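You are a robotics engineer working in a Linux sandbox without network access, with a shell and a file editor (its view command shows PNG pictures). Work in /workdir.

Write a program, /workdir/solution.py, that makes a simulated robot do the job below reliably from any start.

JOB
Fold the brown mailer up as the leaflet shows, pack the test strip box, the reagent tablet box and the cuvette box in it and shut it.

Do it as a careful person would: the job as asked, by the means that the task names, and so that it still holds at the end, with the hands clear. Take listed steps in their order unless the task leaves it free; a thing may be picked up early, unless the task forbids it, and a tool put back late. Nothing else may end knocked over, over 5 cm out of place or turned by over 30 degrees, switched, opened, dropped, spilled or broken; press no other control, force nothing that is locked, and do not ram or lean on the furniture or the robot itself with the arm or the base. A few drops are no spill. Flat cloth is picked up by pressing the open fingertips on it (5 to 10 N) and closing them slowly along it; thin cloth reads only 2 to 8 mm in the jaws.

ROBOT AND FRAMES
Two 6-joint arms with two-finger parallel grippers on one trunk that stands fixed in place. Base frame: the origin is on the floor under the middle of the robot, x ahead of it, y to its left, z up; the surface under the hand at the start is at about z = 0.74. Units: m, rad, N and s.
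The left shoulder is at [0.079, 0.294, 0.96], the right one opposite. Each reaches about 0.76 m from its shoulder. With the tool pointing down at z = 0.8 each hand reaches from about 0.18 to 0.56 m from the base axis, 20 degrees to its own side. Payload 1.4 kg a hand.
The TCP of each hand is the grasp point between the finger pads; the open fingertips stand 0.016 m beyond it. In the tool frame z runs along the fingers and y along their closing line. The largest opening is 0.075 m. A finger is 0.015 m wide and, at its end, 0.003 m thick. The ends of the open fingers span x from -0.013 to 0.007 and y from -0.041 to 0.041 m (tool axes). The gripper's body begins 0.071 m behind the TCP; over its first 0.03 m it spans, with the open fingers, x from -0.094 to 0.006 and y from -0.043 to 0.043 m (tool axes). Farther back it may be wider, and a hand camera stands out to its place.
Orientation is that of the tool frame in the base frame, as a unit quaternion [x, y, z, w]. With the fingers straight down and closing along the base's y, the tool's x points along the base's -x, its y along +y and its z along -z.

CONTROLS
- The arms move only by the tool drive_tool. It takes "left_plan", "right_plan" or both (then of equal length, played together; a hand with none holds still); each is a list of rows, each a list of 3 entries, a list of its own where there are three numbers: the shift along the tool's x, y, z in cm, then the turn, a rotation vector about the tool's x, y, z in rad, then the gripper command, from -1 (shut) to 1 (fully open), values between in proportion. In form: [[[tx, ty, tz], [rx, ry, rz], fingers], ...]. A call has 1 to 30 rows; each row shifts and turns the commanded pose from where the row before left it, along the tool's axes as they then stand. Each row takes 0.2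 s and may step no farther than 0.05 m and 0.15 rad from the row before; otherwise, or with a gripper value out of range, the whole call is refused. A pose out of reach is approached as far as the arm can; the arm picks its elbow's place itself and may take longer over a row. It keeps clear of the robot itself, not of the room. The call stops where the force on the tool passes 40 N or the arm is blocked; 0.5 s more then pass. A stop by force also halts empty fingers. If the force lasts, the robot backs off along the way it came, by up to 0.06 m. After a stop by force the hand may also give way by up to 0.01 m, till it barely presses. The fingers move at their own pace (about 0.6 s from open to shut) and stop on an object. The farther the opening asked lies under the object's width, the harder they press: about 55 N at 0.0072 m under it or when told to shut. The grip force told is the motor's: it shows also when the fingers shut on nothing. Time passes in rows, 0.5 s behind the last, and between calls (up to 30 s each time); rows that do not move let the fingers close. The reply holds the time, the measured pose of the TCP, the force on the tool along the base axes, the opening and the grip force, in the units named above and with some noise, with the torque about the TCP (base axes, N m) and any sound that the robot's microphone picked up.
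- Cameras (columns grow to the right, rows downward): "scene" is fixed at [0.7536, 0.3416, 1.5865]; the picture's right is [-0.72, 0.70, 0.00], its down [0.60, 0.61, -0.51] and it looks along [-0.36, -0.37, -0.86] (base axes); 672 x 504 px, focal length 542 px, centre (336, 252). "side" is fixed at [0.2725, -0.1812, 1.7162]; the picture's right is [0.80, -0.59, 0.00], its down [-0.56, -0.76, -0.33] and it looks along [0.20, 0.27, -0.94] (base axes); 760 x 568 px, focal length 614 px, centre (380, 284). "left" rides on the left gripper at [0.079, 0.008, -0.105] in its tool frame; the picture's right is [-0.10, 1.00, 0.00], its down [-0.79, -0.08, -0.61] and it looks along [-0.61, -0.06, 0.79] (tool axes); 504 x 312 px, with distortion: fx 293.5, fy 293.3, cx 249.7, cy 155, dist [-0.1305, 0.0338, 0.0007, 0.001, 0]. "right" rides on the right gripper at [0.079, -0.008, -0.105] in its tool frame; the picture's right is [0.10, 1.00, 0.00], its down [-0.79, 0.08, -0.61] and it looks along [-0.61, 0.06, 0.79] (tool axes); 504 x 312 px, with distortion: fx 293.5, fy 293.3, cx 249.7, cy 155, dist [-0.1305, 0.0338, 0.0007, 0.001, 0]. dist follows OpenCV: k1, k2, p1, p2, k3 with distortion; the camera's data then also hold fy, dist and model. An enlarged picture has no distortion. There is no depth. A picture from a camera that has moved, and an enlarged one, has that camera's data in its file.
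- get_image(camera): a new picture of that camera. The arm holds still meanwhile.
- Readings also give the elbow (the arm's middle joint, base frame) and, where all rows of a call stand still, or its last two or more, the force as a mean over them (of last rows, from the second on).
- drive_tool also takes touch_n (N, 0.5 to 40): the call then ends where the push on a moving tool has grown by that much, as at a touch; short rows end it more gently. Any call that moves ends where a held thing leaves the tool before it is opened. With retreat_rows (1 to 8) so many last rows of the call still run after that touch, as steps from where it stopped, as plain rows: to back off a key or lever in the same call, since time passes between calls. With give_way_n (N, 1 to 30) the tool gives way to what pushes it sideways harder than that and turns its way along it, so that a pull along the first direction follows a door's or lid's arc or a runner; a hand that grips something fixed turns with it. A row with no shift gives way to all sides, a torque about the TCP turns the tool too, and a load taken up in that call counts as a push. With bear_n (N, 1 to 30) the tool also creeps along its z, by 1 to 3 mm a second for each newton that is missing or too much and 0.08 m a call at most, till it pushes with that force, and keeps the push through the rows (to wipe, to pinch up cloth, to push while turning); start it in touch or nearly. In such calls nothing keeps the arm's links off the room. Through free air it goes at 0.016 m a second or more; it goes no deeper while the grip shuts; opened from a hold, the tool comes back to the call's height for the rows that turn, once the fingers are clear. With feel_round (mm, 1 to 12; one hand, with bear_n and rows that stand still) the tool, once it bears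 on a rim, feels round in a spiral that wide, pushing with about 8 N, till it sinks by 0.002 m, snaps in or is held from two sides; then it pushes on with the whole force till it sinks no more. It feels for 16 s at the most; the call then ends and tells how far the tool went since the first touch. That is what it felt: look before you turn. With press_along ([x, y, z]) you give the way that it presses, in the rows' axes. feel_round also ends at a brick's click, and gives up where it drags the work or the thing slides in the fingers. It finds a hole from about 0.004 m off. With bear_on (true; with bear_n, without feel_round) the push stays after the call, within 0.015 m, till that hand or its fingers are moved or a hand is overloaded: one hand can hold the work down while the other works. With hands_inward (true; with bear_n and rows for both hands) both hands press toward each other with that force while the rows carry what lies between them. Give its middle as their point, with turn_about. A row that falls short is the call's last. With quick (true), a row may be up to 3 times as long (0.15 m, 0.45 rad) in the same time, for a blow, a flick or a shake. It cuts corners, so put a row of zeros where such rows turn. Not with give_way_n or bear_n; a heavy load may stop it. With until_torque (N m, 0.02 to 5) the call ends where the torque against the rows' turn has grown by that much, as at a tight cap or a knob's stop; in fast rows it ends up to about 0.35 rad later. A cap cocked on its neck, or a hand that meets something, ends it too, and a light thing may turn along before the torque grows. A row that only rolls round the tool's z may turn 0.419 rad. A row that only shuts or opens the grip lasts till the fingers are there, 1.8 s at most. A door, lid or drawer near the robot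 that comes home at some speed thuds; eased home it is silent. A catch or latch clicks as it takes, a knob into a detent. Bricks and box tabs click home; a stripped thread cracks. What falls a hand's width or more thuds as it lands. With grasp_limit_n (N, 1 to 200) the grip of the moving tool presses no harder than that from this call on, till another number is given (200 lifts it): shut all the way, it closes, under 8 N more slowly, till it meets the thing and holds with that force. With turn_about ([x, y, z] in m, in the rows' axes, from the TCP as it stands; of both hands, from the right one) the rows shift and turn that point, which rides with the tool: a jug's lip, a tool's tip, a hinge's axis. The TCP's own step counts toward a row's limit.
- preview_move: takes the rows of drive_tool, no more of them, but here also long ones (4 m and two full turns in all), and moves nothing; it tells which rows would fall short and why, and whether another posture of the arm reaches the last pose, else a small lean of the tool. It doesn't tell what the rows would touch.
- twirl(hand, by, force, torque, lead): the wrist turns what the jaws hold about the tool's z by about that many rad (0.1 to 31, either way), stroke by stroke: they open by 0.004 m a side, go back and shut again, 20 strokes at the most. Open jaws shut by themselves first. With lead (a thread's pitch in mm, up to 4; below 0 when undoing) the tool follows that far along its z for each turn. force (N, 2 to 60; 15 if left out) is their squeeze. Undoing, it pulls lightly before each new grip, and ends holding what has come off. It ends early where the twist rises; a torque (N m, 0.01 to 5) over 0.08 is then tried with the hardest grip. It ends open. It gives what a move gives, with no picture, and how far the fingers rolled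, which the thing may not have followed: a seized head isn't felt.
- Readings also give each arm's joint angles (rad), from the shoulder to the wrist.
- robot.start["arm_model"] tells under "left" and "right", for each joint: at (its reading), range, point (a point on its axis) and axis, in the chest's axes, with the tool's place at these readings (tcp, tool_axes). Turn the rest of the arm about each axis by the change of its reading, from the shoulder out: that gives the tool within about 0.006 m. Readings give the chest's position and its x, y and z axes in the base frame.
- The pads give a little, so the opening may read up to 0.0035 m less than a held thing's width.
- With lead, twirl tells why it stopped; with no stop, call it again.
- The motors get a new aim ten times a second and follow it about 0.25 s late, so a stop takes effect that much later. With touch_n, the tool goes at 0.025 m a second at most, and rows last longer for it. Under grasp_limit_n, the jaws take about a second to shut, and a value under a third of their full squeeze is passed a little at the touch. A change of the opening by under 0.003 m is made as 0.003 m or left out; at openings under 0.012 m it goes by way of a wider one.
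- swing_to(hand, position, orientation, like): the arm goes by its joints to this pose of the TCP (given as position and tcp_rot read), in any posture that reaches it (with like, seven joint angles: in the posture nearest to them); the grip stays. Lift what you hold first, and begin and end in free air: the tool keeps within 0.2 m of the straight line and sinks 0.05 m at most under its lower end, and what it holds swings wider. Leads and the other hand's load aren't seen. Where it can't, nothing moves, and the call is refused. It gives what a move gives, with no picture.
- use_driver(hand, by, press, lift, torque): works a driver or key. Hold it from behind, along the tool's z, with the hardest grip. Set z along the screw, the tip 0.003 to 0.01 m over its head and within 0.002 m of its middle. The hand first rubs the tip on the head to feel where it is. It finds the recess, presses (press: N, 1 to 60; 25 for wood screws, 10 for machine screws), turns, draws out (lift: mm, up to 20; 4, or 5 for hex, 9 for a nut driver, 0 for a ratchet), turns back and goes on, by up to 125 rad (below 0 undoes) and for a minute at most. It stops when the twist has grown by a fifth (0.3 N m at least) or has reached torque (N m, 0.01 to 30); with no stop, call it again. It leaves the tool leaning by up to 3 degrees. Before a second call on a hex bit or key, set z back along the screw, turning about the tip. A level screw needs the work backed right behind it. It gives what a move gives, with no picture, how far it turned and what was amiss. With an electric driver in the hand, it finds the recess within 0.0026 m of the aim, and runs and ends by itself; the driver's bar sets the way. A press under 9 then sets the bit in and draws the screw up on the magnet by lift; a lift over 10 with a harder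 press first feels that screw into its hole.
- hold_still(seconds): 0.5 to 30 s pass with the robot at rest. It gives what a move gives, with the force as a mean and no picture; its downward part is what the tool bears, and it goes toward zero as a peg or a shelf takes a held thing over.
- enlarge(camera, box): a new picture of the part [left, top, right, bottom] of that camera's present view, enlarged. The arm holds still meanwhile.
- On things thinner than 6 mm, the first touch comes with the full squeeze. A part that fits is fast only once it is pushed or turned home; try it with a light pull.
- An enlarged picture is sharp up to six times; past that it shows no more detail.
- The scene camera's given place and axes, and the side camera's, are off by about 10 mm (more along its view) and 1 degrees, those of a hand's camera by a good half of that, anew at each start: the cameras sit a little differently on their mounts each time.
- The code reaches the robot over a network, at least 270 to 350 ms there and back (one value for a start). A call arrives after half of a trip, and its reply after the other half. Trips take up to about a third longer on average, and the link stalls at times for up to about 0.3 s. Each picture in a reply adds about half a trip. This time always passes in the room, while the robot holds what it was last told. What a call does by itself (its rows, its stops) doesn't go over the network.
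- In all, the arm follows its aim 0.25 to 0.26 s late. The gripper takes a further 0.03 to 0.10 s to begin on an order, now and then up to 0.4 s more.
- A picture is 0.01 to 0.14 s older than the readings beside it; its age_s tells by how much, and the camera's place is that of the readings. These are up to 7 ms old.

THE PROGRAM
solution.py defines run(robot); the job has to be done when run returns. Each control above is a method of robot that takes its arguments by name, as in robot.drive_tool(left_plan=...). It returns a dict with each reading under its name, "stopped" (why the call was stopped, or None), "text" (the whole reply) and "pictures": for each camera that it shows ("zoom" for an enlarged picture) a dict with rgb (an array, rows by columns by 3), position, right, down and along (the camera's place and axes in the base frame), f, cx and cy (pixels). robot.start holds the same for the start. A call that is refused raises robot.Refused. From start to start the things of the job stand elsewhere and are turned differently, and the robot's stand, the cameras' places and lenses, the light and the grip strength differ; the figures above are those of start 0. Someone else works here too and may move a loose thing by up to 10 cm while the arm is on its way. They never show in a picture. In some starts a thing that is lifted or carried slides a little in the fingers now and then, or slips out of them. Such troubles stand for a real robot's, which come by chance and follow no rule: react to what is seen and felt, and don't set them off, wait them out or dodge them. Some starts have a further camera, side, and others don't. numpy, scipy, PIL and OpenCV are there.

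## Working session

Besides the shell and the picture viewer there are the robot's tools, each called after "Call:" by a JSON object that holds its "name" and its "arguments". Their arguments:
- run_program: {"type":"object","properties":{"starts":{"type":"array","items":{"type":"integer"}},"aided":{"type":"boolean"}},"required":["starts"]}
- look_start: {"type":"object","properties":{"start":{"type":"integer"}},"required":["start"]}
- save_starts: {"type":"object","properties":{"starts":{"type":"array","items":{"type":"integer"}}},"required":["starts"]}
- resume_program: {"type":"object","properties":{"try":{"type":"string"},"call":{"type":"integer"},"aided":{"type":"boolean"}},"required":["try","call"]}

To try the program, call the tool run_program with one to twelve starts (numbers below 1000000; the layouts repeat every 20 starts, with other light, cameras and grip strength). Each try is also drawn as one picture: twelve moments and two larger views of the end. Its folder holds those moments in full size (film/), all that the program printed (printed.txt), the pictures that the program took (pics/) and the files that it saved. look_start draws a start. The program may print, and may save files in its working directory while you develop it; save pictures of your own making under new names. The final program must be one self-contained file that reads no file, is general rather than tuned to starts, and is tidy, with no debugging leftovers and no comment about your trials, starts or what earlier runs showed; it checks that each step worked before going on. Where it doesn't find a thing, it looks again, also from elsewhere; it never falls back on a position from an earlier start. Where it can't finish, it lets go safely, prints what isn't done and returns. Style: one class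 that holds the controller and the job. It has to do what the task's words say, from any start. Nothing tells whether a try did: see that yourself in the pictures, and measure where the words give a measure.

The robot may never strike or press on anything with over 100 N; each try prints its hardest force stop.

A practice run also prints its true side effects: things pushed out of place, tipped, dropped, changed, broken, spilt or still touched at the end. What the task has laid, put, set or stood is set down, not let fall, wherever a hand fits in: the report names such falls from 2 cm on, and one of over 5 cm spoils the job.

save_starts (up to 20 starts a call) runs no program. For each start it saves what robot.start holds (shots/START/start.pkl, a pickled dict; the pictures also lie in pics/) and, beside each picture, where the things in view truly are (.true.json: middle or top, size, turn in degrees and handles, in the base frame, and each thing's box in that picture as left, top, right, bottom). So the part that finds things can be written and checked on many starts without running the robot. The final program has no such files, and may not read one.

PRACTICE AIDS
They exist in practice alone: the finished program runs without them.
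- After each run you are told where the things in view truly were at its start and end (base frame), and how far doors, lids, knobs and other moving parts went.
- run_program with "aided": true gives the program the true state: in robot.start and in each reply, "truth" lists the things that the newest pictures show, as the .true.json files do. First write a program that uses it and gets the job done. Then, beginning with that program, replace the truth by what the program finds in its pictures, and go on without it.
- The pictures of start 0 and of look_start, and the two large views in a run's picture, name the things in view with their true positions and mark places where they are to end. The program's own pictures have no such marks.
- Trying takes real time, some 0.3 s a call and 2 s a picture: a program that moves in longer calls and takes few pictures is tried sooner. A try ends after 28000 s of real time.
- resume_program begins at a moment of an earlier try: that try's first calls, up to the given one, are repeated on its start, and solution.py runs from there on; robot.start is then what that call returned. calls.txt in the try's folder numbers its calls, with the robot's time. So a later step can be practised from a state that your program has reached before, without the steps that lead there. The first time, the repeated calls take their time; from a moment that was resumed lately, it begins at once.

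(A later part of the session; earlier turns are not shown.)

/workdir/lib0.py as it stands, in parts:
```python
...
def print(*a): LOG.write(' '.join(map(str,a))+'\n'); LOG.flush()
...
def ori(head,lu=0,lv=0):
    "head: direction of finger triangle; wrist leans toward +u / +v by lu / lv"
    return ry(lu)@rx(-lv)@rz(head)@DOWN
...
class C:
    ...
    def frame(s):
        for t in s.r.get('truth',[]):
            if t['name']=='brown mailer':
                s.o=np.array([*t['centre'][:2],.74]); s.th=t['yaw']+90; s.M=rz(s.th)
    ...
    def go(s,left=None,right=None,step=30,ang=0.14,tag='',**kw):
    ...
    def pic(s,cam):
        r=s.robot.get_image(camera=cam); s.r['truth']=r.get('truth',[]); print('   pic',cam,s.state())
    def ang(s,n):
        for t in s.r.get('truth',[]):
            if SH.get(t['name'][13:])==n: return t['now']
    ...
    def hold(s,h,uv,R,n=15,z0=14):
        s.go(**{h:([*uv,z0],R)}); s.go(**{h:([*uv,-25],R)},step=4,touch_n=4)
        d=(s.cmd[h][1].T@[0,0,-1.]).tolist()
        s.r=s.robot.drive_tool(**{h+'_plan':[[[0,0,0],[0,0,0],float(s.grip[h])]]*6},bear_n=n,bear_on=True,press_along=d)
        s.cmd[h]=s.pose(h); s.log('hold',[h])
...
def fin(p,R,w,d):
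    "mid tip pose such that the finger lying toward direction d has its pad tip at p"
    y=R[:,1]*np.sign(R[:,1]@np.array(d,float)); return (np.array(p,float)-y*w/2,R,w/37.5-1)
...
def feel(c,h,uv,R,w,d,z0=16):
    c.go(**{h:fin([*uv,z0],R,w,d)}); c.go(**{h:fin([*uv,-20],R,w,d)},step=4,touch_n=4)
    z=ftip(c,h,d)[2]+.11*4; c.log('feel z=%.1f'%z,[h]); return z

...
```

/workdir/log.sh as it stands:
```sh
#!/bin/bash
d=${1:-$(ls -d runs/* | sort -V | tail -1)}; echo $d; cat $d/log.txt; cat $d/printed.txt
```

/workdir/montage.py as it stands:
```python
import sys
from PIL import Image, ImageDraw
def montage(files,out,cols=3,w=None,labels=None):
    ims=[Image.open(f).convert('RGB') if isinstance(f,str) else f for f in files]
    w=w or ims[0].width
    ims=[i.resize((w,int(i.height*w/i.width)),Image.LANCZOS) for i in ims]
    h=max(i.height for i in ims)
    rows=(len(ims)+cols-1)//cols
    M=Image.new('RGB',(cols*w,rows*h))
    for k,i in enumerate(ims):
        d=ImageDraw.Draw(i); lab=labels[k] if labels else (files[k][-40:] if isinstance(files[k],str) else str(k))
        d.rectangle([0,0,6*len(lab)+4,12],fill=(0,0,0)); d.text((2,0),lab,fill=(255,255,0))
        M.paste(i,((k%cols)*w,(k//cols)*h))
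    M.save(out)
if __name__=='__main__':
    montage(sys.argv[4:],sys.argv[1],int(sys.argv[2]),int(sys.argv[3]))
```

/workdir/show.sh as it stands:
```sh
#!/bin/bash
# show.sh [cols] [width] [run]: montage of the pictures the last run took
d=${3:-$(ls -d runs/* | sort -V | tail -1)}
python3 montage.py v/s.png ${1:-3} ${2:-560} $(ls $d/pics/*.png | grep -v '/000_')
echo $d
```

Call:
{"name": "run_program", "arguments": {"starts": [16], "aided": true}}

```text
start 16: the program ran to its end; ended at 34 s after 23 calls; force stops 1, the hardest at 40 N; side effects: kit box is still touched; picture: runs/016_start16/film.png
truly, at the start (base frame, m): brown mailer middle [0.356, 0.009, 0.741], turned -85.0 degrees; test strip box middle [0.516, 0.378, 0.748], turned 173.0 degrees; brown mailer inside top [0.36, 0.01, 0.743], turned -85.0 degrees; reagent tablet box middle [0.301, 0.296, 0.749], turned -110.0 degrees; cuvette box middle [0.278, -0.244, 0.748], turned -64.0 degrees; brown mailer right outer wall middle [0.367, -0.119, 0.741], turned to -0.0 degrees (shut 90.0, open 0.0); brown mailer right front ear middle [0.284, -0.117, 0.741], turned to -0.0 degrees (shut 90.0, open 0.0); brown mailer right wall top middle [0.371, -0.153, 0.741], turned to 0.0 degrees (shut 90.0, open 0.0); brown mailer left inner wall middle [0.338, 0.204, 0.741], turned to 0.0 degrees (shut 90.0, open 0.0); brown mailer right inner wall middle [0.374, -0.186, 0.741], turned to 0.0 degrees (shut 90.0, open 0.0); brown mailer front wall middle [0.272, 0.002, 0.741], turned to 0.0 degrees (shut 90.0, open 0.0); brown mailer right back ear middle [0.449, -0.102, 0.741], turned to 0.0 degrees (shut 90.0, open 0.0); brown mailer left wall top middle [0.341, 0.171, 0.741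], turned to 0.0 degrees (shut 90.0, open 0.0); brown mailer back wall middle [0.44, 0.017, 0.741], turned to -0.0 degrees (shut 90.0, open 0.0); brown mailer left outer wall middle [0.344, 0.138, 0.741], turned to -0.0 degrees (shut 90.0, open 0.0); brown mailer left back ear middle [0.428, 0.135, 0.741], turned to 0.0 degrees (shut 90.0, open 0.0)
truly, at the end (base frame, m): brown mailer middle [0.372, 0.015, 0.741], turned -89.0 degrees; test strip box middle [0.516, 0.378, 0.748], turned 173.0 degrees; brown mailer inside top [0.376, 0.015, 0.743], turned -89.0 degrees; reagent tablet box middle [0.301, 0.296, 0.749], turned -110.0 degrees; cuvette box middle [0.278, -0.244, 0.748], turned -64.0 degrees; brown mailer back wall middle [0.456, 0.016, 0.742], turned to 0.1 degrees (shut 90.0, open 0.0); brown mailer front wall middle [0.288, 0.013, 0.741], turned to -0.0 degrees (shut 90.0, open 0.0); brown mailer left front ear middle [0.287, 0.132, 0.742], turned to 0.1 degrees (shut 90.0, open 0.0); brown mailer left outer wall middle [0.37, 0.144, 0.742], turned to 0.1 degrees (shut 90.0, open 0.0); brown mailer left back ear middle [0.453, 0.135, 0.742], turned to 0.3 degrees (shut 90.0, open 0.0); brown mailer right outer wall middle [0.374, -0.114, 0.742], turned to 0.4 degrees (shut 90.0, open 0.0); brown mailer right back ear middle [0.457, -0.103, 0.742], turned to 0.0 degrees (shut 90.0, open 0.0); brown mailer lid middle [0.539, 0.018, 0.742], turned to -0.1 degrees (shut 90.0, open 0.0); brown mailer right front ear middle [0.291, -0.105, 0.742], turned to 0.0 degrees (shut 90.0, open 0.0); brown mailer left wall top middle [0.369, 0.178, 0.742], turned to -0.1 degrees (shut 90.0, open 0.0); brown mailer left lid wing middle [0.538, 0.127, 0.742], turned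 to -0.0 degrees (shut 90.0, open 0.0)
truly, parts that move: brown mailer right outer wall turns from 90 (shut) to 0 (open) degrees: -0 at the start, -0 to 0.4 on the way, 0.4 at the end; brown mailer right front ear turns from 90 (shut) to 0 (open) degrees: -0 at the start, -0 to -0 on the way, 0 at the end; brown mailer right wall top turns from 90 (shut) to 0 (open) degrees: 0 at the start, 0 to 0 on the way, -0 at the end; brown mailer left inner wall turns from 90 (shut) to 0 (open) degrees: 0 at the start, 0 to 0 on the way, 0 at the end; brown mailer right inner wall turns from 90 (shut) to 0 (open) degrees: 0 at the start, 0 to 0 on the way, 0 at the end; brown mailer front wall turns from 90 (shut) to 0 (open) degrees: 0 at the start, 0 to 6 on the way, -0 at the end; brown mailer right back ear turns from 90 (shut) to 0 (open) degrees: 0 at the start, 0 to 0 on the way, 0 at the end; brown mailer left wall top turns from 90 (shut) to 0 (open) degrees: 0 at the start, -0.1 to 0 on the way, -0.1 at the end
```

```bash
cd /workdir && ./log.sh
```

```text
runs/016_start16
hold t7.5 | r [26.7 29.1  2. ] e[0. 0. 0.] F[ 3.  -5.8 27.9] g0.0
       M[0. 0. 1.] 0 tilt0 
feel z=2.7 t11.6 | l [-107.7   29.3    6.6] e[ 0.6 -0.7  0. ] F[ 0.5 -1.5 -0.1] g24.9 stopped in row 5 (left hand): the force on the tool changed by as much as was asked; the commanded pose now li
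in40 t15.2 | l [-100.2   31.2    4.4] e[-37.4   1.2  -9.6] F[-14.3   0.9   3.1] g26.1
       M[0.1 1.  1. ] 0 tilt0 
10 t16.4 | l [-104.8   32.6    4.6] e[-42.1   2.6 -12.4] F[-1.3  1.6  1. ] g24.9 stopped in row 1 (right hand): the force on the tool passed its limit at 40 N (the readings are from after the
       M[1.2 1.9 1. ] -1 tilt0 F=1.0 
13 t17.6 | l [-83.3  39.9  12.5] e[-20.5   9.9  -7.5] F[-7.1  5.9  0.9] g25.5
       M[16.4  3.6  1. ] -4 tilt0 F=6.0 
16 t18.6 | l [-60.8  29.1  22. ] e[ 1.9 -0.9 -1.1] F[-1.2 -0.2 -2. ] g24.9
       M[16.5  4.6  1. ] -4 tilt0 
feel z=4.9 t23.8 | l [-90.5  30.1   8.6] e[4.8 0.1 0.1] F[ 1.8 -2.1  1.1] g49.8 stopped in row 4 (left hand): the force on the tool changed by as much as was asked; the commanded pose now li
       M[0. 0. 1.] 0 tilt0 
in30 t26.8 | l [-53.9  29.2  15.1] e[ 5.8 -0.8  1.3] F[-1.3  0.6  0.1] g49.8
10 t27.9 | l [-54.7  29.5  18. ] e[ 5.  -0.5 -0.3] F[-1.2  2.2  0.4] g49.8
13 t28.9 | l [-54.6  30.2  21. ] e[ 5.1  0.2 -0.3] F[-0.  -0.6 -1.4] g49.8
16 t30.0 | l [-55.2  30.1  24.3] e[ 4.5  0.1 -0. ] F[-2.5  2.3 -0.6] g49.8
19 t31.0 | l [-54.9  29.7  27.3] e[ 4.8 -0.3 -0. ] F[ 0.5  1.1 -1.8] g49.8
22 t32.0 | l [-55.3  29.9  30.5] e[ 4.4 -0.1  0.2] F[-0.5  0.4 -0.9] g49.8
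   pic left M[0. 0. 1.] 0 tilt0 
```

```bash
cd /workdir
cat lib0.py > solution.py && cat >> solution.py <<'EOF'
def run(robot):
    c=C(robot)
    RR=ori(60,-20,-30); U=178; D=[0,1,0]; E=138.5
    c.go(right=([U,0,40],RR,-1),left=[fin([U,E+8,60],ori(0,-20,15),25,D)])
    c.hold('right',[U,0],RR,20)
    for d,lean,w in ((12,15,25),(20,15,25),(28,15,25)):
        R=ori(0,-20,lean)
        c.frame()
        c.go(left=fin([U,E+8,25],R,w,D))
        z=feel(c,'left',[U,E+8],R,w,D,14)
        c.go(left=[fin([U,E+8,z+.5],R,w,D),fin([U,E,z+.5],R,w,D),fin([U,E-d,z+.5+d*.1],R,w,D)],step=4,tag='in%d'%d)
        top=0
        for k in (7,10,13,16,19,22,26,32):
            c.go(left=fin([U,E-d,z+k],R,w,D),tag=str(k))
            top=max(top,c.ang('lw'))
            if c.ang('lw')<top-1 or (k>14 and top<2): break
        else: break
        c.go(left=fin([U,E-d,40],R,w,D))
    c.pic('left')
EOF
```

```text
(no output)
```

Call:
{"name": "run_program", "arguments": {"starts": [16], "aided": true}}

```text
start 16: the program ran to its end; ended at 42 s after 32 calls; force stops 0; side effects: kit box lid is still touched; picture: runs/017_start16/film.png
truly, at the start (base frame, m): brown mailer middle [0.356, 0.009, 0.741], turned -85.0 degrees; test strip box middle [0.516, 0.378, 0.748], turned 173.0 degrees; brown mailer inside top [0.36, 0.01, 0.743], turned -85.0 degrees; reagent tablet box middle [0.301, 0.296, 0.749], turned -110.0 degrees; cuvette box middle [0.278, -0.244, 0.748], turned -64.0 degrees; brown mailer right outer wall middle [0.367, -0.119, 0.741], turned to -0.0 degrees (shut 90.0, open 0.0); brown mailer right front ear middle [0.284, -0.117, 0.741], turned to -0.0 degrees (shut 90.0, open 0.0); brown mailer right wall top middle [0.371,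 -0.153, 0.741], turned to 0.0 degrees (shut 90.0, open 0.0); brown mailer left inner wall middle [0.338, 0.204, 0.741], turned to 0.0 degrees (shut 90.0, open 0.0); brown mailer right inner wall middle [0.374, -0.186, 0.741], turned to 0.0 degrees (shut 90.0, open 0.0); brown mailer front wall middle [0.272, 0.002, 0.741], turned to 0.0 degrees (shut 90.0, open 0.0); brown mailer right back ear middle [0.449, -0.102, 0.741], turned to 0.0 degrees (shut 90.0, open 0.0); brown mailer left wall top middle [0.341, 0.171, 0.741], turned to 0.0 degrees (shut 90.0, open 0.0); brown mailer back wall middle [0.44, 0.017, 0.741], turned to -0.0 degrees (shut 90.0, open 0.0); brown mailer left outer wall middle [0.344, 0.138, 0.741], turned to -0.0 degrees (shut 90.0, open 0.0); brown mailer left back ear middle [0.428, 0.135, 0.741], turned to 0.0 degrees (shut 90.0, open 0.0)
truly, at the end (base frame, m): brown mailer middle [0.359, 0.012, 0.742], turned -85.0 degrees; test strip box middle [0.516, 0.378, 0.748], turned 173.0 degrees; brown mailer inside top [0.363, 0.012, 0.743], turned -85.0 degrees; reagent tablet box middle [0.301, 0.296, 0.749], turned -110.0 degrees; cuvette box middle [0.278, -0.244, 0.748], turned -64.0 degrees; brown mailer lid middle [0.526, 0.027, 0.741], turned to 0.0 degrees (shut 90.0, open 0.0); brown mailer left lid wing middle [0.516, 0.136, 0.741], turned to 0.1 degrees (shut 90.0, open 0.0); brown mailer tuck flap middle [0.605, 0.035, 0.741], turned to 0.1 degrees (shut 90.0, open 0.0); brown mailer right lid wing middle [0.537, -0.081, 0.741], turned to 0.1 degrees (shut 90.0, open 0.0); brown mailer back wall middle [0.444, 0.02, 0.741], turned to -0.0 degrees (shut 90.0, open 0.0); brown mailer left back ear middle [0.431, 0.138, 0.742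], turned to 0.0 degrees (shut 90.0, open 0.0); brown mailer right back ear middle [0.453, -0.099, 0.742], turned to 0.1 degrees (shut 90.0, open 0.0); brown mailer left outer wall middle [0.347, 0.14, 0.742], turned to -0.0 degrees (shut 90.0, open 0.0); brown mailer left wall top middle [0.344, 0.174, 0.742], turned to -0.0 degrees (shut 90.0, open 0.0); brown mailer left inner wall middle [0.341, 0.207, 0.742], turned to -0.0 degrees (shut 90.0, open 0.0); brown mailer right outer wall middle [0.371, -0.117, 0.741], turned to 0.0 degrees (shut 90.0, open 0.0)
truly, parts that move: brown mailer right outer wall turns from 90 (shut) to 0 (open) degrees: -0 at the start, -0 to -0 on the way, 0 at the end; brown mailer right front ear turns from 90 (shut) to 0 (open) degrees: -0 at the start, -0 to -0 on the way, -0 at the end; brown mailer right wall top turns from 90 (shut) to 0 (open) degrees: 0 at the start, 0 to 0 on the way, 0 at the end; brown mailer left inner wall turns from 90 (shut) to 0 (open) degrees: 0 at the start, 0 to 0 on the way, -0 at the end; brown mailer right inner wall turns from 90 (shut) to 0 (open) degrees: 0 at the start, 0 to 0 on the way, 0 at the end; brown mailer front wall turns from 90 (shut) to 0 (open) degrees: 0 at the start, 0 to 0 on the way, 0 at the end; brown mailer right back ear turns from 90 (shut) to 0 (open) degrees: 0 at the start, 0 to 0.1 on the way, 0.1 at the end; brown mailer left wall top turns from 90 (shut) to 0 (open) degrees: 0 at the start, 0 to 0 on the way, -0 at the end
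```

```bash
cd /workdir && ./log.sh
```

```text
runs/017_start16
hold t7.0 | r [178.7   4.2  15. ] e[0. 0. 0.] F[-2.4 -3.2 19.9] g0.0
       M[3.3 2.7 2. ] 0 tilt0 
feel z=3.2 t11.2 | l [177.9 135.9   5.7] e[1.  1.5 0. ] F[-1.  -0.2  1.5] g24.6 stopped in row 5 (left hand): the force on the tool changed by as much as was asked; the commanded pose now li
       M[0. 0. 2.] 0 tilt0 
in12 t13.4 | l [177.4 123.    6. ] e[ 0.5  8.6 -2. ] F[-2.2  3.2  0.1] g24.9
7 t14.4 | l [176.5 119.3   9.9] e[-0.4  4.9 -3.3] F[ 0.7 -0.5 -2. ] g24.9
10 t15.5 | l [177.5 117.8  13.9] e[ 0.6  3.4 -2.3] F[ 2.2 -0.5 -1.5] g24.9
13 t16.5 | l [178.3 117.3  16.4] e[ 1.4  2.9 -2.9] F[-1.8  0.8 -1.9] g24.9
16 t17.5 | l [178.4 116.9  20.8] e[ 1.5  2.5 -1.5] F[ 3.4 -0.2 -0.7] g24.9
feel z=12.5 t21.8 | l [177.  136.6  15. ] e[ 0.1  2.2 -0. ] F[ 2.  -0.1 -0.1] g24.9 stopped in row 2 (left hand): the force on the tool changed by as much as was asked; the commanded pose now li
in20 t24.4 | l [177.2 107.4  19.7] e[0.3 0.9 1.7] F[-1.9 -0.5 -0.7] g24.9
7 t25.5 | l [176.3 107.5  22.1] e[-0.6  1.1 -0.4] F[-0.6  0.5 -0.6] g24.9
10 t26.5 | l [176.4 107.8  26.1] e[-0.5  1.4  0.6] F[ 2.5 -1.2 -1.1] g24.9
13 t27.5 | l [176.1 107.7  27.9] e[-0.7  1.3 -0.6] F[ 0.5  0.5 -1.2] g24.9
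16 t28.5 | l [176.6 106.9  32.5] e[-0.3  0.5  1. ] F[ 5.  -1.9 -2.3] g24.9
feel z=14.2 t33.2 | l [176.3 136.3  16.8] e[-0.6  1.8 -0. ] F[ 1.6  0.9 -0.7] g24.9 stopped in row 2 (left hand): the force on the tool changed by as much as was asked; the commanded pose now li
in28 t36.3 | l [176.8  98.9  21.4] e[-0.1  0.5  0.8] F[-2.2  1.8  0.7] g24.9
7 t37.3 | l [175.8  99.3  23.2] e[-1.1  0.9 -1.1] F[-1.   0.6 -1.3] g24.9
10 t38.3 | l [176.4  99.1  26.6] e[-0.5  0.7 -0.7] F[-1.4 -0.2 -1. ] g24.9
13 t39.3 | l [176.   98.8  29.2] e[-0.9  0.4 -1.1] F[-0.7 -0.  -1.3] g24.9
16 t40.4 | l [176.4  98.7  32.8] e[-0.5  0.3 -0.5] F[ 2.3  0.3 -1.1] g24.9
   pic left M[0. 0. 2.] 0 tilt0 
```

```bash
cd /workdir && cat lib0.py > solution.py && cat >> solution.py <<'EOF'
def run(robot):
    c=C(robot); out=[]
    c.o=np.array([.36,0,.74]); c.M=np.eye(3)
    def snap(h):
        r=robot.get_image(camera=h); p=r['pictures'][h]
        out.append(dict(h=h,pic=p,r={k:v for k,v in c.r.items() if k.startswith(h)},truth=r.get('truth')))
    for h,o,k in (('left','right',1),('right','left',-1)):
        c.go(**{o:([-40,-330*k,200],ori(0),1)},step=48)
        P=[(-40,60,160,0,0,0,1),(-40,60,160,0,0,0,-1),(-40,60,160,0,0,0,-.3),(-60,100,60,0,-15,0,1),(0,170,70,0,0,25,1),(100,130,60,0,-20,15,1),(170,130,50,0,-20,15,1),(170,0,50,-60,-20,30,1),
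           (60,60,90,-60,0,0,1),(0,160,70,-90,0,0,1),(-90,30,60,-90,-15,0,1),(-50,30,60,-90,20,0,1),(0,60,60,-90,0,40,1),(0,-30,80,-130,0,0,1),(0,100,100,45,0,10,1),(-40,60,160,0,0,0,1)]
        for u,v,z,hd,lu,lv,g in P:
            c.go(**{h:([u,v*k,z],ori(hd*k,lu,lv*k),g)},step=48)
            c.r=robot.drive_tool(**{h+'_plan':[[[0,0,0],[0,0,0],g]]})
            snap(h)
    pickle.dump(dict(start={k:v for k,v in robot.start.items()},shots=out),open('cal.pkl','wb'))
    print('real',time.time()-T0)
EOF
```

```text
(no output)
```

Call:
{"name": "run_program", "arguments": {"starts": [16,3,11], "aided": true}}

```text
start 16: the program ran to its end; ended at 116 s after 98 calls; force stops 0; side effects: none; picture: runs/018_start16/film.png
truly, at the start (base frame, m): brown mailer middle [0.356, 0.009, 0.741], turned -85.0 degrees; test strip box middle [0.516, 0.378, 0.748], turned 173.0 degrees; brown mailer inside top [0.36, 0.01, 0.743], turned -85.0 degrees; reagent tablet box middle [0.301, 0.296, 0.749], turned -110.0 degrees; cuvette box middle [0.278, -0.244, 0.748], turned -64.0 degrees; brown mailer right outer wall middle [0.367, -0.119, 0.741], turned to -0.0 degrees (shut 90.0, open 0.0); brown mailer right front ear middle [0.284, -0.117, 0.741], turned to -0.0 degrees (shut 90.0, open 0.0); brown mailer right wall top middle [0.371, -0.153, 0.741], turned to 0.0 degrees (shut 90.0, open 0.0); brown mailer left inner wall middle [0.338, 0.204, 0.741], turned to 0.0 degrees (shut 90.0, open 0.0); brown mailer right inner wall middle [0.374, -0.186, 0.741], turned to 0.0 degrees (shut 90.0, open 0.0); brown mailer front wall middle [0.272, 0.002, 0.741], turned to 0.0 degrees (shut 90.0, open 0.0); brown mailer right back ear middle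 [0.449, -0.102, 0.741], turned to 0.0 degrees (shut 90.0, open 0.0); brown mailer left wall top middle [0.341, 0.171, 0.741], turned to 0.0 degrees (shut 90.0, open 0.0); brown mailer back wall middle [0.44, 0.017, 0.741], turned to -0.0 degrees (shut 90.0, open 0.0); brown mailer left outer wall middle [0.344, 0.138, 0.741], turned to -0.0 degrees (shut 90.0, open 0.0); brown mailer left back ear middle [0.428, 0.135, 0.741], turned to 0.0 degrees (shut 90.0, open 0.0)
truly, at the end (base frame, m): brown mailer middle [0.356, 0.009, 0.741], turned -85.0 degrees; test strip box middle [0.516, 0.378, 0.748], turned 173.0 degrees; brown mailer inside top [0.36, 0.01, 0.743], turned -85.0 degrees; reagent tablet box middle [0.301, 0.296, 0.749], turned -110.0 degrees; cuvette box middle [0.278, -0.244, 0.748], turned -64.0 degrees; brown mailer right front ear middle [0.284, -0.117, 0.741], turned to -0.0 degrees (shut 90.0, open 0.0); brown mailer right outer wall middle [0.367, -0.119, 0.741], turned to -0.0 degrees (shut 90.0, open 0.0); brown mailer front wall middle [0.272, 0.002, 0.741], turned to 0.0 degrees (shut 90.0, open 0.0); brown mailer right wall top middle [0.371, -0.153, 0.741], turned to 0.0 degrees (shut 90.0, open 0.0); brown mailer right inner wall middle [0.374, -0.186, 0.741], turned to 0.0 degrees (shut 90.0, open 0.0); brown mailer right back ear middle [0.449, -0.102, 0.741], turned to 0.0 degrees (shut 90.0, open 0.0); brown mailer back wall middle [0.44, 0.017, 0.741], turned to -0.0 degrees (shut 90.0, open 0.0); brown mailer left inner wall middle [0.338, 0.204, 0.741], turned to 0.0 degrees (shut 90.0, open 0.0); brown mailer left front ear middle [0.262, 0.12, 0.741], turned to -0.0 degrees (shut 90.0, open 0.0); brown mailer left wall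 top middle [0.341, 0.171, 0.741], turned to 0.0 degrees (shut 90.0, open 0.0); brown mailer right lid wing middle [0.533, -0.085, 0.741], turned to 0.0 degrees (shut 90.0, open 0.0)
truly, parts that move: brown mailer right outer wall turns from 90 (shut) to 0 (open) degrees: -0 at the start, -0 to -0 on the way, -0 at the end; brown mailer right front ear turns from 90 (shut) to 0 (open) degrees: -0 at the start, -0 to -0 on the way, -0 at the end; brown mailer right wall top turns from 90 (shut) to 0 (open) degrees: 0 at the start, 0 to 0 on the way, 0 at the end; brown mailer left inner wall turns from 90 (shut) to 0 (open) degrees: 0 at the start, 0 to 0 on the way, 0 at the end; brown mailer right inner wall turns from 90 (shut) to 0 (open) degrees: 0 at the start, 0 to 0 on the way, 0 at the end; brown mailer front wall turns from 90 (shut) to 0 (open) degrees: 0 at the start, 0 to 0 on the way, 0 at the end; brown mailer right back ear turns from 90 (shut) to 0 (open) degrees: 0 at the start, 0 to 0 on the way, 0 at the end; brown mailer left wall top turns from 90 (shut) to 0 (open) degrees: 0 at the start, 0 to 0 on the way, 0 at the end

start 3: the program ran to its end; ended at 114 s after 98 calls; force stops 0; side effects: none; picture: runs/018_start3/film.png
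truly, at the start (base frame, m): brown mailer middle [0.392, 0.032, 0.741], turned -99.0 degrees; test strip box middle [0.428, 0.415, 0.748], turned 83.0 degrees; brown mailer inside top [0.396, 0.031, 0.743], turned -99.0 degrees; reagent tablet box middle [0.361, 0.322, 0.749], turned 73.0 degrees; cuvette box middle [0.469, -0.207, 0.748], turned 155.0 degrees; brown mailer left front ear middle [0.329, 0.162, 0.741], turned to -0.0 degrees (shut 90.0, open 0.0); brown mailer left inner wall middle [0.423, 0.226, 0.741], turned to 0.0 degrees (shut 90.0, open 0.0); brown mailer left wall top middle [0.418, 0.193, 0.741], turned to 0.0 degrees (shut 90.0, open 0.0); brown mailer left outer wall middle [0.412, 0.159, 0.741], turned to -0.0 degrees (shut 90.0, open 0.0); brown mailer front wall middle [0.309, 0.045, 0.741], turned to 0.0 degrees (shut 90.0, open 0.0); brown mailer left back ear middle [0.493, 0.136, 0.741], turned to 0.0 degrees (shut 90.0, open 0.0); brown mailer right inner wall middle [0.362, -0.162, 0.741], turned to 0.0 degrees (shut 90.0, open 0.0); brown mailer right wall top middle [0.367, -0.129, 0.741], turned to 0.0 degrees (shut 90.0, open 0.0); brown mailer back wall middle [0.476, 0.019, 0.741], turned to -0.0 degrees (shut 90.0, open 0.0); brown mailer right outer wall middle [0.372, -0.096, 0.741], turned to -0.0 degrees (shut 90.0, open 0.0); brown mailer left lid wing middle [0.575, 0.114, 0.741], turned to 0.0 degrees (shut 90.0, open 0.0)
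truly, at the end (base frame, m): brown mailer middle [0.392, 0.032, 0.741], turned -99.0 degrees; test strip box middle [0.428, 0.415, 0.748], turned 83.0 degrees; brown mailer inside top [0.396, 0.031, 0.743], turned -99.0 degrees; reagent tablet box middle [0.361, 0.322, 0.749], turned 73.0 degrees; cuvette box middle [0.469, -0.207, 0.748], turned 155.0 degrees; brown mailer right front ear middle [0.292, -0.072, 0.741], turned to -0.0 degrees (shut 90.0, open 0.0); brown mailer right outer wall middle [0.372, -0.096, 0.741], turned to -0.0 degrees (shut 90.0, open 0.0); brown mailer right wall top middle [0.367, -0.129, 0.741], turned to 0.0 degrees (shut 90.0, open 0.0); brown mailer front wall middle [0.309, 0.045, 0.741], turned to 0.0 degrees (shut 90.0, open 0.0); brown mailer right inner wall middle [0.362, -0.162, 0.741], turned to 0.0 degrees (shut 90.0, open 0.0); brown mailer right back ear middle [0.456, -0.098, 0.741], turned to 0.0 degrees (shut 90.0, open 0.0); brown mailer back wall middle [0.476, 0.019, 0.741], turned to -0.0 degrees (shut 90.0, open 0.0); brown mailer left inner wall middle [0.423, 0.226, 0.741], turned to 0.0 degrees (shut 90.0, open 0.0); brown mailer left front ear middle [0.329, 0.162, 0.741], turned to -0.0 degrees (shut 90.0, open 0.0); brown mailer left wall top middle [0.418, 0.193, 0.741], turned to 0.0 degrees (shut 90.0, open 0.0); brown mailer right lid wing middle [0.541, -0.102, 0.741], turned to 0.0 degrees (shut 90.0, open 0.0)
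truly, parts that move: brown mailer left front ear turns from 90 (shut) to 0 (open) degrees: -0 at the start, -0 to -0 on the way, -0 at the end; brown mailer left inner wall turns from 90 (shut) to 0 (open) degrees: 0 at the start, 0 to 0 on the way, 0 at the end; brown mailer left wall top turns from 90 (shut) to 0 (open) degrees: 0 at the start, 0 to 0 on the way, 0 at the end; brown mailer left outer wall turns from 90 (shut) to 0 (open) degrees: -0 at the start, -0 to -0 on the way, -0 at the end; brown mailer front wall turns from 90 (shut) to 0 (open) degrees: 0 at the start, 0 to 0 on the way, 0 at the end; brown mailer left back ear turns from 90 (shut) to 0 (open) degrees: 0 at the start, 0 to 0 on the way, 0 at the end; brown mailer right inner wall turns from 90 (shut) to 0 (open) degrees: 0 at the start, 0 to 0 on the way, 0 at the end; brown mailer right wall top turns from 90 (shut) to 0 (open) degrees: 0 at the start, 0 to 0 on the way, 0 at the end

start 11: the program ran to its end; ended at 117 s after 98 calls; force stops 0; side effects: none; picture: runs/018_start11/film.png
truly, at the start (base frame, m): brown mailer middle [0.418, -0.092, 0.741], turned -89.0 degrees; test strip box middle [0.448, 0.309, 0.748], turned -9.0 degrees; brown mailer inside top [0.422, -0.092, 0.743], turned -89.0 degrees; reagent tablet box middle [0.318, 0.213, 0.749], turned 28.0 degrees; cuvette box middle [0.583, -0.319, 0.748], turned -175.0 degrees; brown mailer left front ear middle [0.332, 0.025, 0.741], turned to -0.0 degrees (shut 90.0, open 0.0); brown mailer left inner wall middle [0.413, 0.104, 0.741], turned to 0.0 degrees (shut 90.0, open 0.0); brown mailer left wall top middle [0.414, 0.071, 0.741], turned to 0.0 degrees (shut 90.0, open 0.0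); brown mailer left outer wall middle [0.415, 0.037, 0.741], turned to -0.0 degrees (shut 90.0, open 0.0); brown mailer front wall middle [0.333, -0.094, 0.741], turned to 0.0 degrees (shut 90.0, open 0.0); brown mailer right front ear middle [0.337, -0.212, 0.741], turned to -0.0 degrees (shut 90.0, open 0.0); brown mailer left back ear middle [0.498, 0.029, 0.741], turned to 0.0 degrees (shut 90.0, open 0.0); brown mailer right outer wall middle [0.421, -0.221, 0.741], turned to -0.0 degrees (shut 90.0, open 0.0); brown mailer right wall top middle [0.422, -0.254, 0.741], turned to 0.0 degrees (shut 90.0, open 0.0); brown mailer right inner wall middle [0.422, -0.288, 0.741], turned to 0.0 degrees (shut 90.0, open 0.0); brown mailer back wall middle [0.502, -0.09, 0.741], turned to -0.0 degrees (shut 90.0, open 0.0)
truly, at the end (base frame, m): brown mailer middle [0.418, -0.092, 0.741], turned -89.0 degrees; test strip box middle [0.448, 0.309, 0.748], turned -9.0 degrees; brown mailer inside top [0.422, -0.092, 0.743], turned -89.0 degrees; reagent tablet box middle [0.318, 0.213, 0.749], turned 28.0 degrees; cuvette box middle [0.583, -0.319, 0.748], turned -175.0 degrees; brown mailer front wall middle [0.333, -0.094, 0.741], turned to 0.0 degrees (shut 90.0, open 0.0); brown mailer left front ear middle [0.332, 0.025, 0.741], turned to -0.0 degrees (shut 90.0, open 0.0); brown mailer left outer wall middle [0.415, 0.037, 0.741], turned to -0.0 degrees (shut 90.0, open 0.0); brown mailer right front ear middle [0.337, -0.212, 0.741], turned to -0.0 degrees (shut 90.0, open 0.0); brown mailer left wall top middle [0.414, 0.071, 0.741], turned to 0.0 degrees (shut 90.0, open 0.0); brown mailer back wall middle [0.502, -0.09, 0.741], turned to -0.0 degrees (shut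 90.0, open 0.0); brown mailer left inner wall middle [0.413, 0.104, 0.741], turned to 0.0 degrees (shut 90.0, open 0.0); brown mailer right outer wall middle [0.421, -0.221, 0.741], turned to -0.0 degrees (shut 90.0, open 0.0); brown mailer left back ear middle [0.498, 0.029, 0.741], turned to 0.0 degrees (shut 90.0, open 0.0); brown mailer right wall top middle [0.422, -0.254, 0.741], turned to 0.0 degrees (shut 90.0, open 0.0); brown mailer right back ear middle [0.504, -0.208, 0.741], turned to 0.0 degrees (shut 90.0, open 0.0)
truly, parts that move: brown mailer left front ear turns from 90 (shut) to 0 (open) degrees: -0 at the start, -0 to -0 on the way, -0 at the end; brown mailer left inner wall turns from 90 (shut) to 0 (open) degrees: 0 at the start, 0 to 0 on the way, 0 at the end; brown mailer left wall top turns from 90 (shut) to 0 (open) degrees: 0 at the start, 0 to 0 on the way, 0 at the end; brown mailer left outer wall turns from 90 (shut) to 0 (open) degrees: -0 at the start, -0 to -0 on the way, -0 at the end; brown mailer front wall turns from 90 (shut) to 0 (open) degrees: 0 at the start, 0 to 0 on the way, 0 at the end; brown mailer right front ear turns from 90 (shut) to 0 (open) degrees: -0 at the start, -0 to -0 on the way, -0 at the end; brown mailer left back ear turns from 90 (shut) to 0 (open) degrees: 0 at the start, 0 to 0 on the way, 0 at the end; brown mailer right outer wall turns from 90 (shut) to 0 (open) degrees: -0 at the start, -0 to -0 on the way, -0 at the end
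```

```bash
cd /workdir; for d in $(ls -d runs/* | sort -V | tail -3); do ./log.sh $d; ls $d; done; ./show.sh 6 320 runs/018_start16
```

```text
runs/018_start3
real 192.84027361869812
cal.pkl
calls.txt
film
film.png
log.txt
pics
printed.txt
solution.py
runs/018_start11
real 195.8187916278839
cal.pkl
calls.txt
film
film.png
log.txt
pics
printed.txt
solution.py
runs/018_start16
real 194.5919337272644
cal.pkl
calls.txt
film
film.png
log.txt
pics
printed.txt
solution.py
runs/018_start16
```

View /workdir/v/s.png

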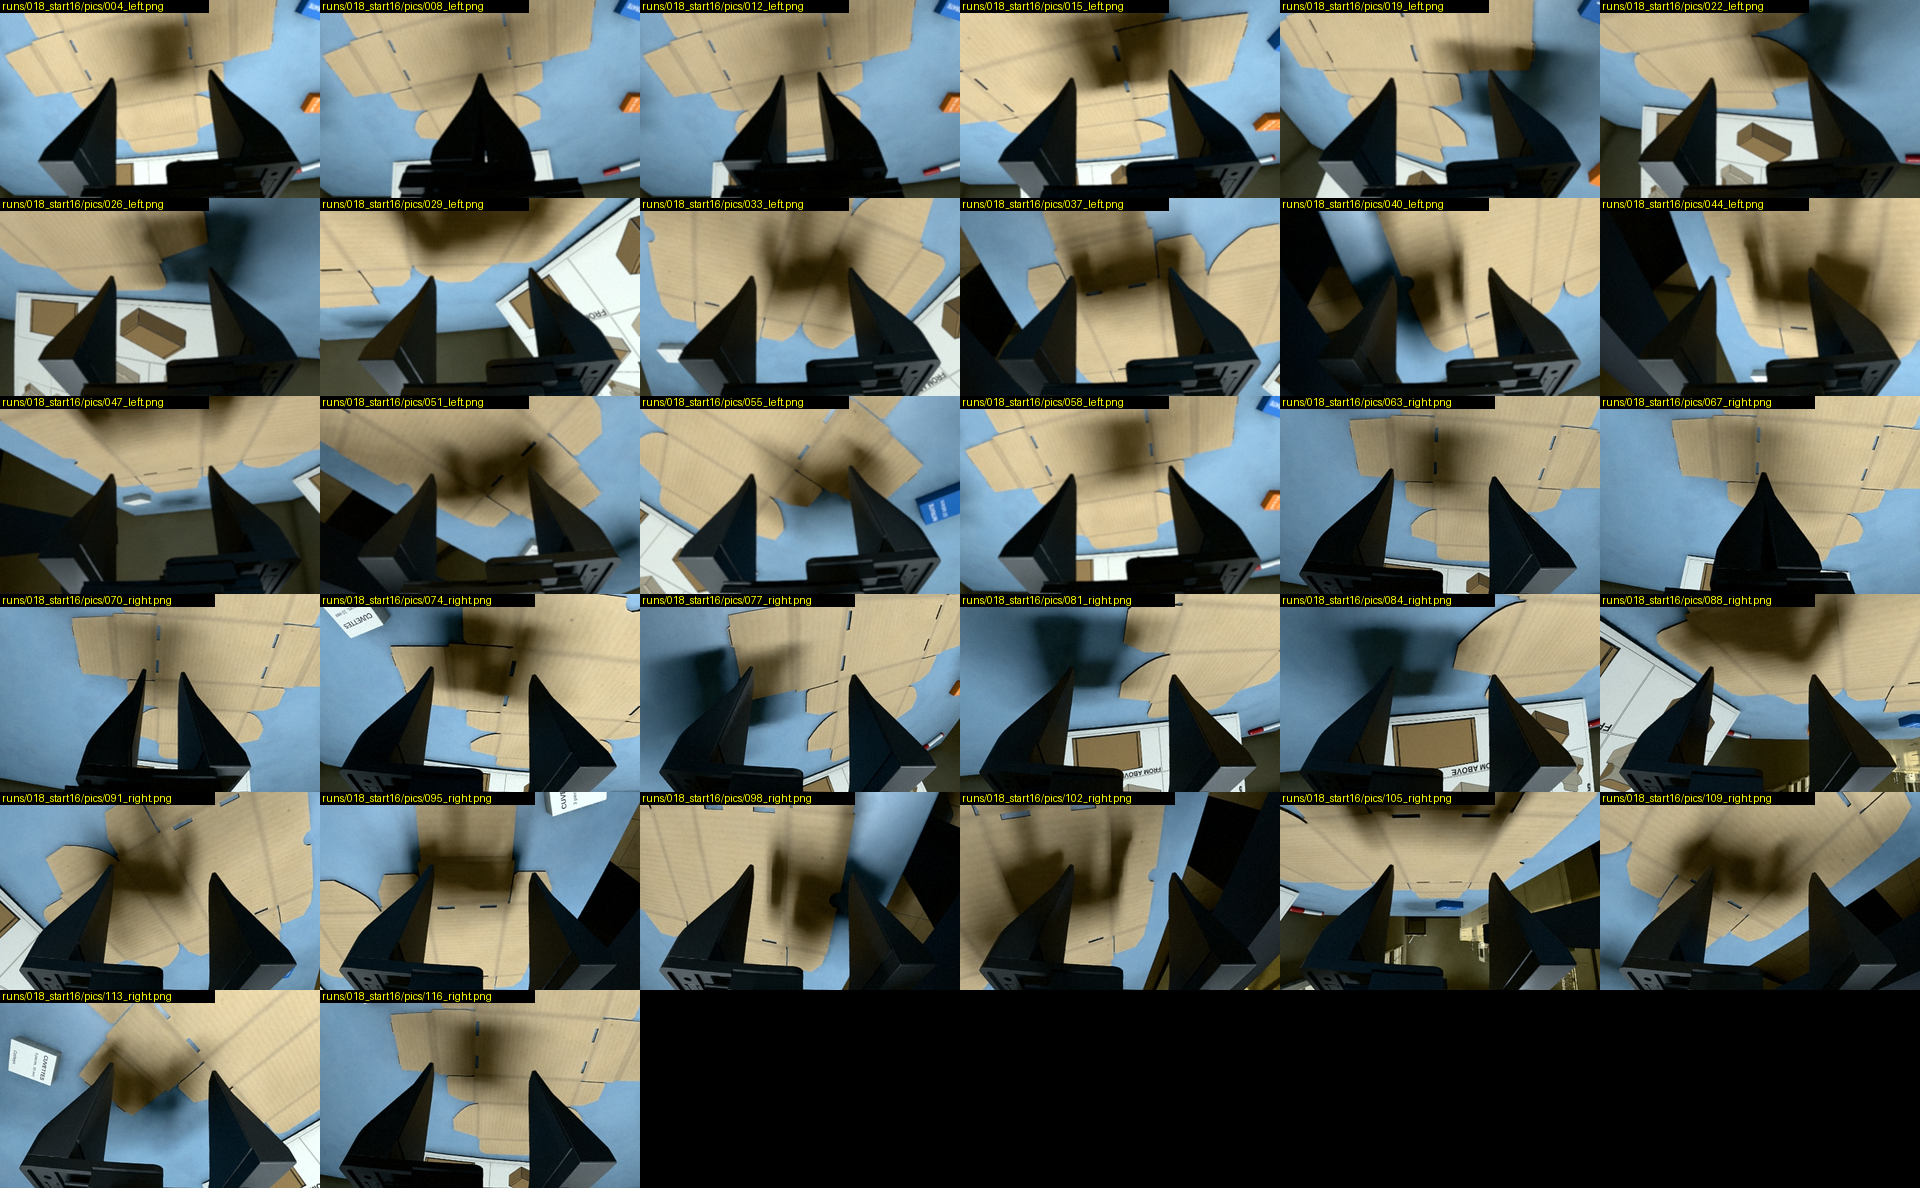

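```bash
cd /workdir; python3 -c "
import pickle,numpy as np
np.set_printoptions(precision=4,suppress=True,linewidth=200)
d=pickle.load(open('runs/018_start16/cal.pkl','rb'))
s=d['shots'][0]; print({k:(v if k!='rgb' else v.shape) for k,v in s['pic'].items()}); print(s['r']); print(d['start']['arm_model']['left'])
for n in (3,11):
  d=pickle.load(open(f'runs/018_start{n}/cal.pkl','rb')); print({k:v for k,v in d['shots'][0]['pic'].items() if k in ('f','fy','cx','cy','dist')}, d['start']['chest position'], d['start']['arm_model']['left']['point'][0])
"
```

```text
{'position': array([0.2417, 0.0685, 1.0214]), 'right': array([ 0.1003,  0.9949, -0.0059]), 'down': array([ 0.7862, -0.0756,  0.6134]), 'along': array([ 0.6099, -0.0661, -0.7898]), 'f': 293.5, 'cx': 249.7, 'cy': 155.0, 'fy': 293.3, 'dist': array([-0.1305,  0.0338,  0.0007,  0.001 ,  0.    ]), 'model': 'radial', 'age_s': 0.049, 'rgb': (312, 504, 3)}
{'left_position': [0.3207, 0.06, 0.9165], 'left_tcp_rot': [0.002, 1.0, -0.003, 0.001], 'left_wrist_force': [-2.6, 2.2, -1.2], 'left_mean force': [-2.09, 1.79, -0.61], 'left_wrist_torque': [-0.04, 0.0, -0.03], 'left_finger_gap': 0.075, 'left_grasp_force': 0.1, 'left_joint angles': [0.665, 0.463, 0.0, 1.506, 1.169, 1.567, 0.663], 'left_elbow': [0.1681, 0.2149, 1.1958], "left joints allow a turn about the tool's z of": [2.793, -1.396]}
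{'at': [0.02164, 0.33667, 0.0, 1.54165, 1.26083, 1.57499, 0.02164], 'range': [[-2.58309, 3.01942], [-1.53589, 2.05949], [0.0, 0.0], [0.03491, 3.05433], [-1.53589, 1.53589], [0.03491, 3.10669], [-2.05949, 2.05949]], 'point': [[0.06, 0.3, -0.0409], [0.08, 0.2995, 0.0], [0.08, 0.2995, 0.0], [0.1672, 0.2977, 0.2492], [0.4188, 0.2922, 0.2322], [0.4585, 0.2914, 0.1583], [0.4191, 0.2924, 0.1229]], 'axis': [[0.0, 0.0, -1.0], [0.0217, 0.9998, 0.0], [0.0, 0.0, 0.0], [0.0217, 0.9998, 0.0], [0.0217, 0.9998, 0.0], [0.9998, -0.0217, 0.0025], [-0.0025, -0.0041, 1.0]], 'slides': [False, False, False, False, False, False, False], 'tcp': [0.3754, 0.2929, -0.0082], 'tool_axes': [[-1.0, 0.0, -0.0025], [0.0, 1.0, 0.0041], [0.0025, 0.0041, -1.0]]}
{'f': 293.5, 'cx': 249.7, 'cy': 155.0, 'fy': 293.3, 'dist': array([-0.1305,  0.0338,  0.0007,  0.001 ,  0.    ])} [0.0, -0.0001, 0.96] [0.06, 0.3, -0.0409]
{'f': 293.5, 'cx': 249.7, 'cy': 155.0, 'fy': 293.3, 'dist': array([-0.1305,  0.0338,  0.0007,  0.001 ,  0.    ])} [0.0002, -0.0, 0.9601] [0.06, 0.3, -0.0409]
```

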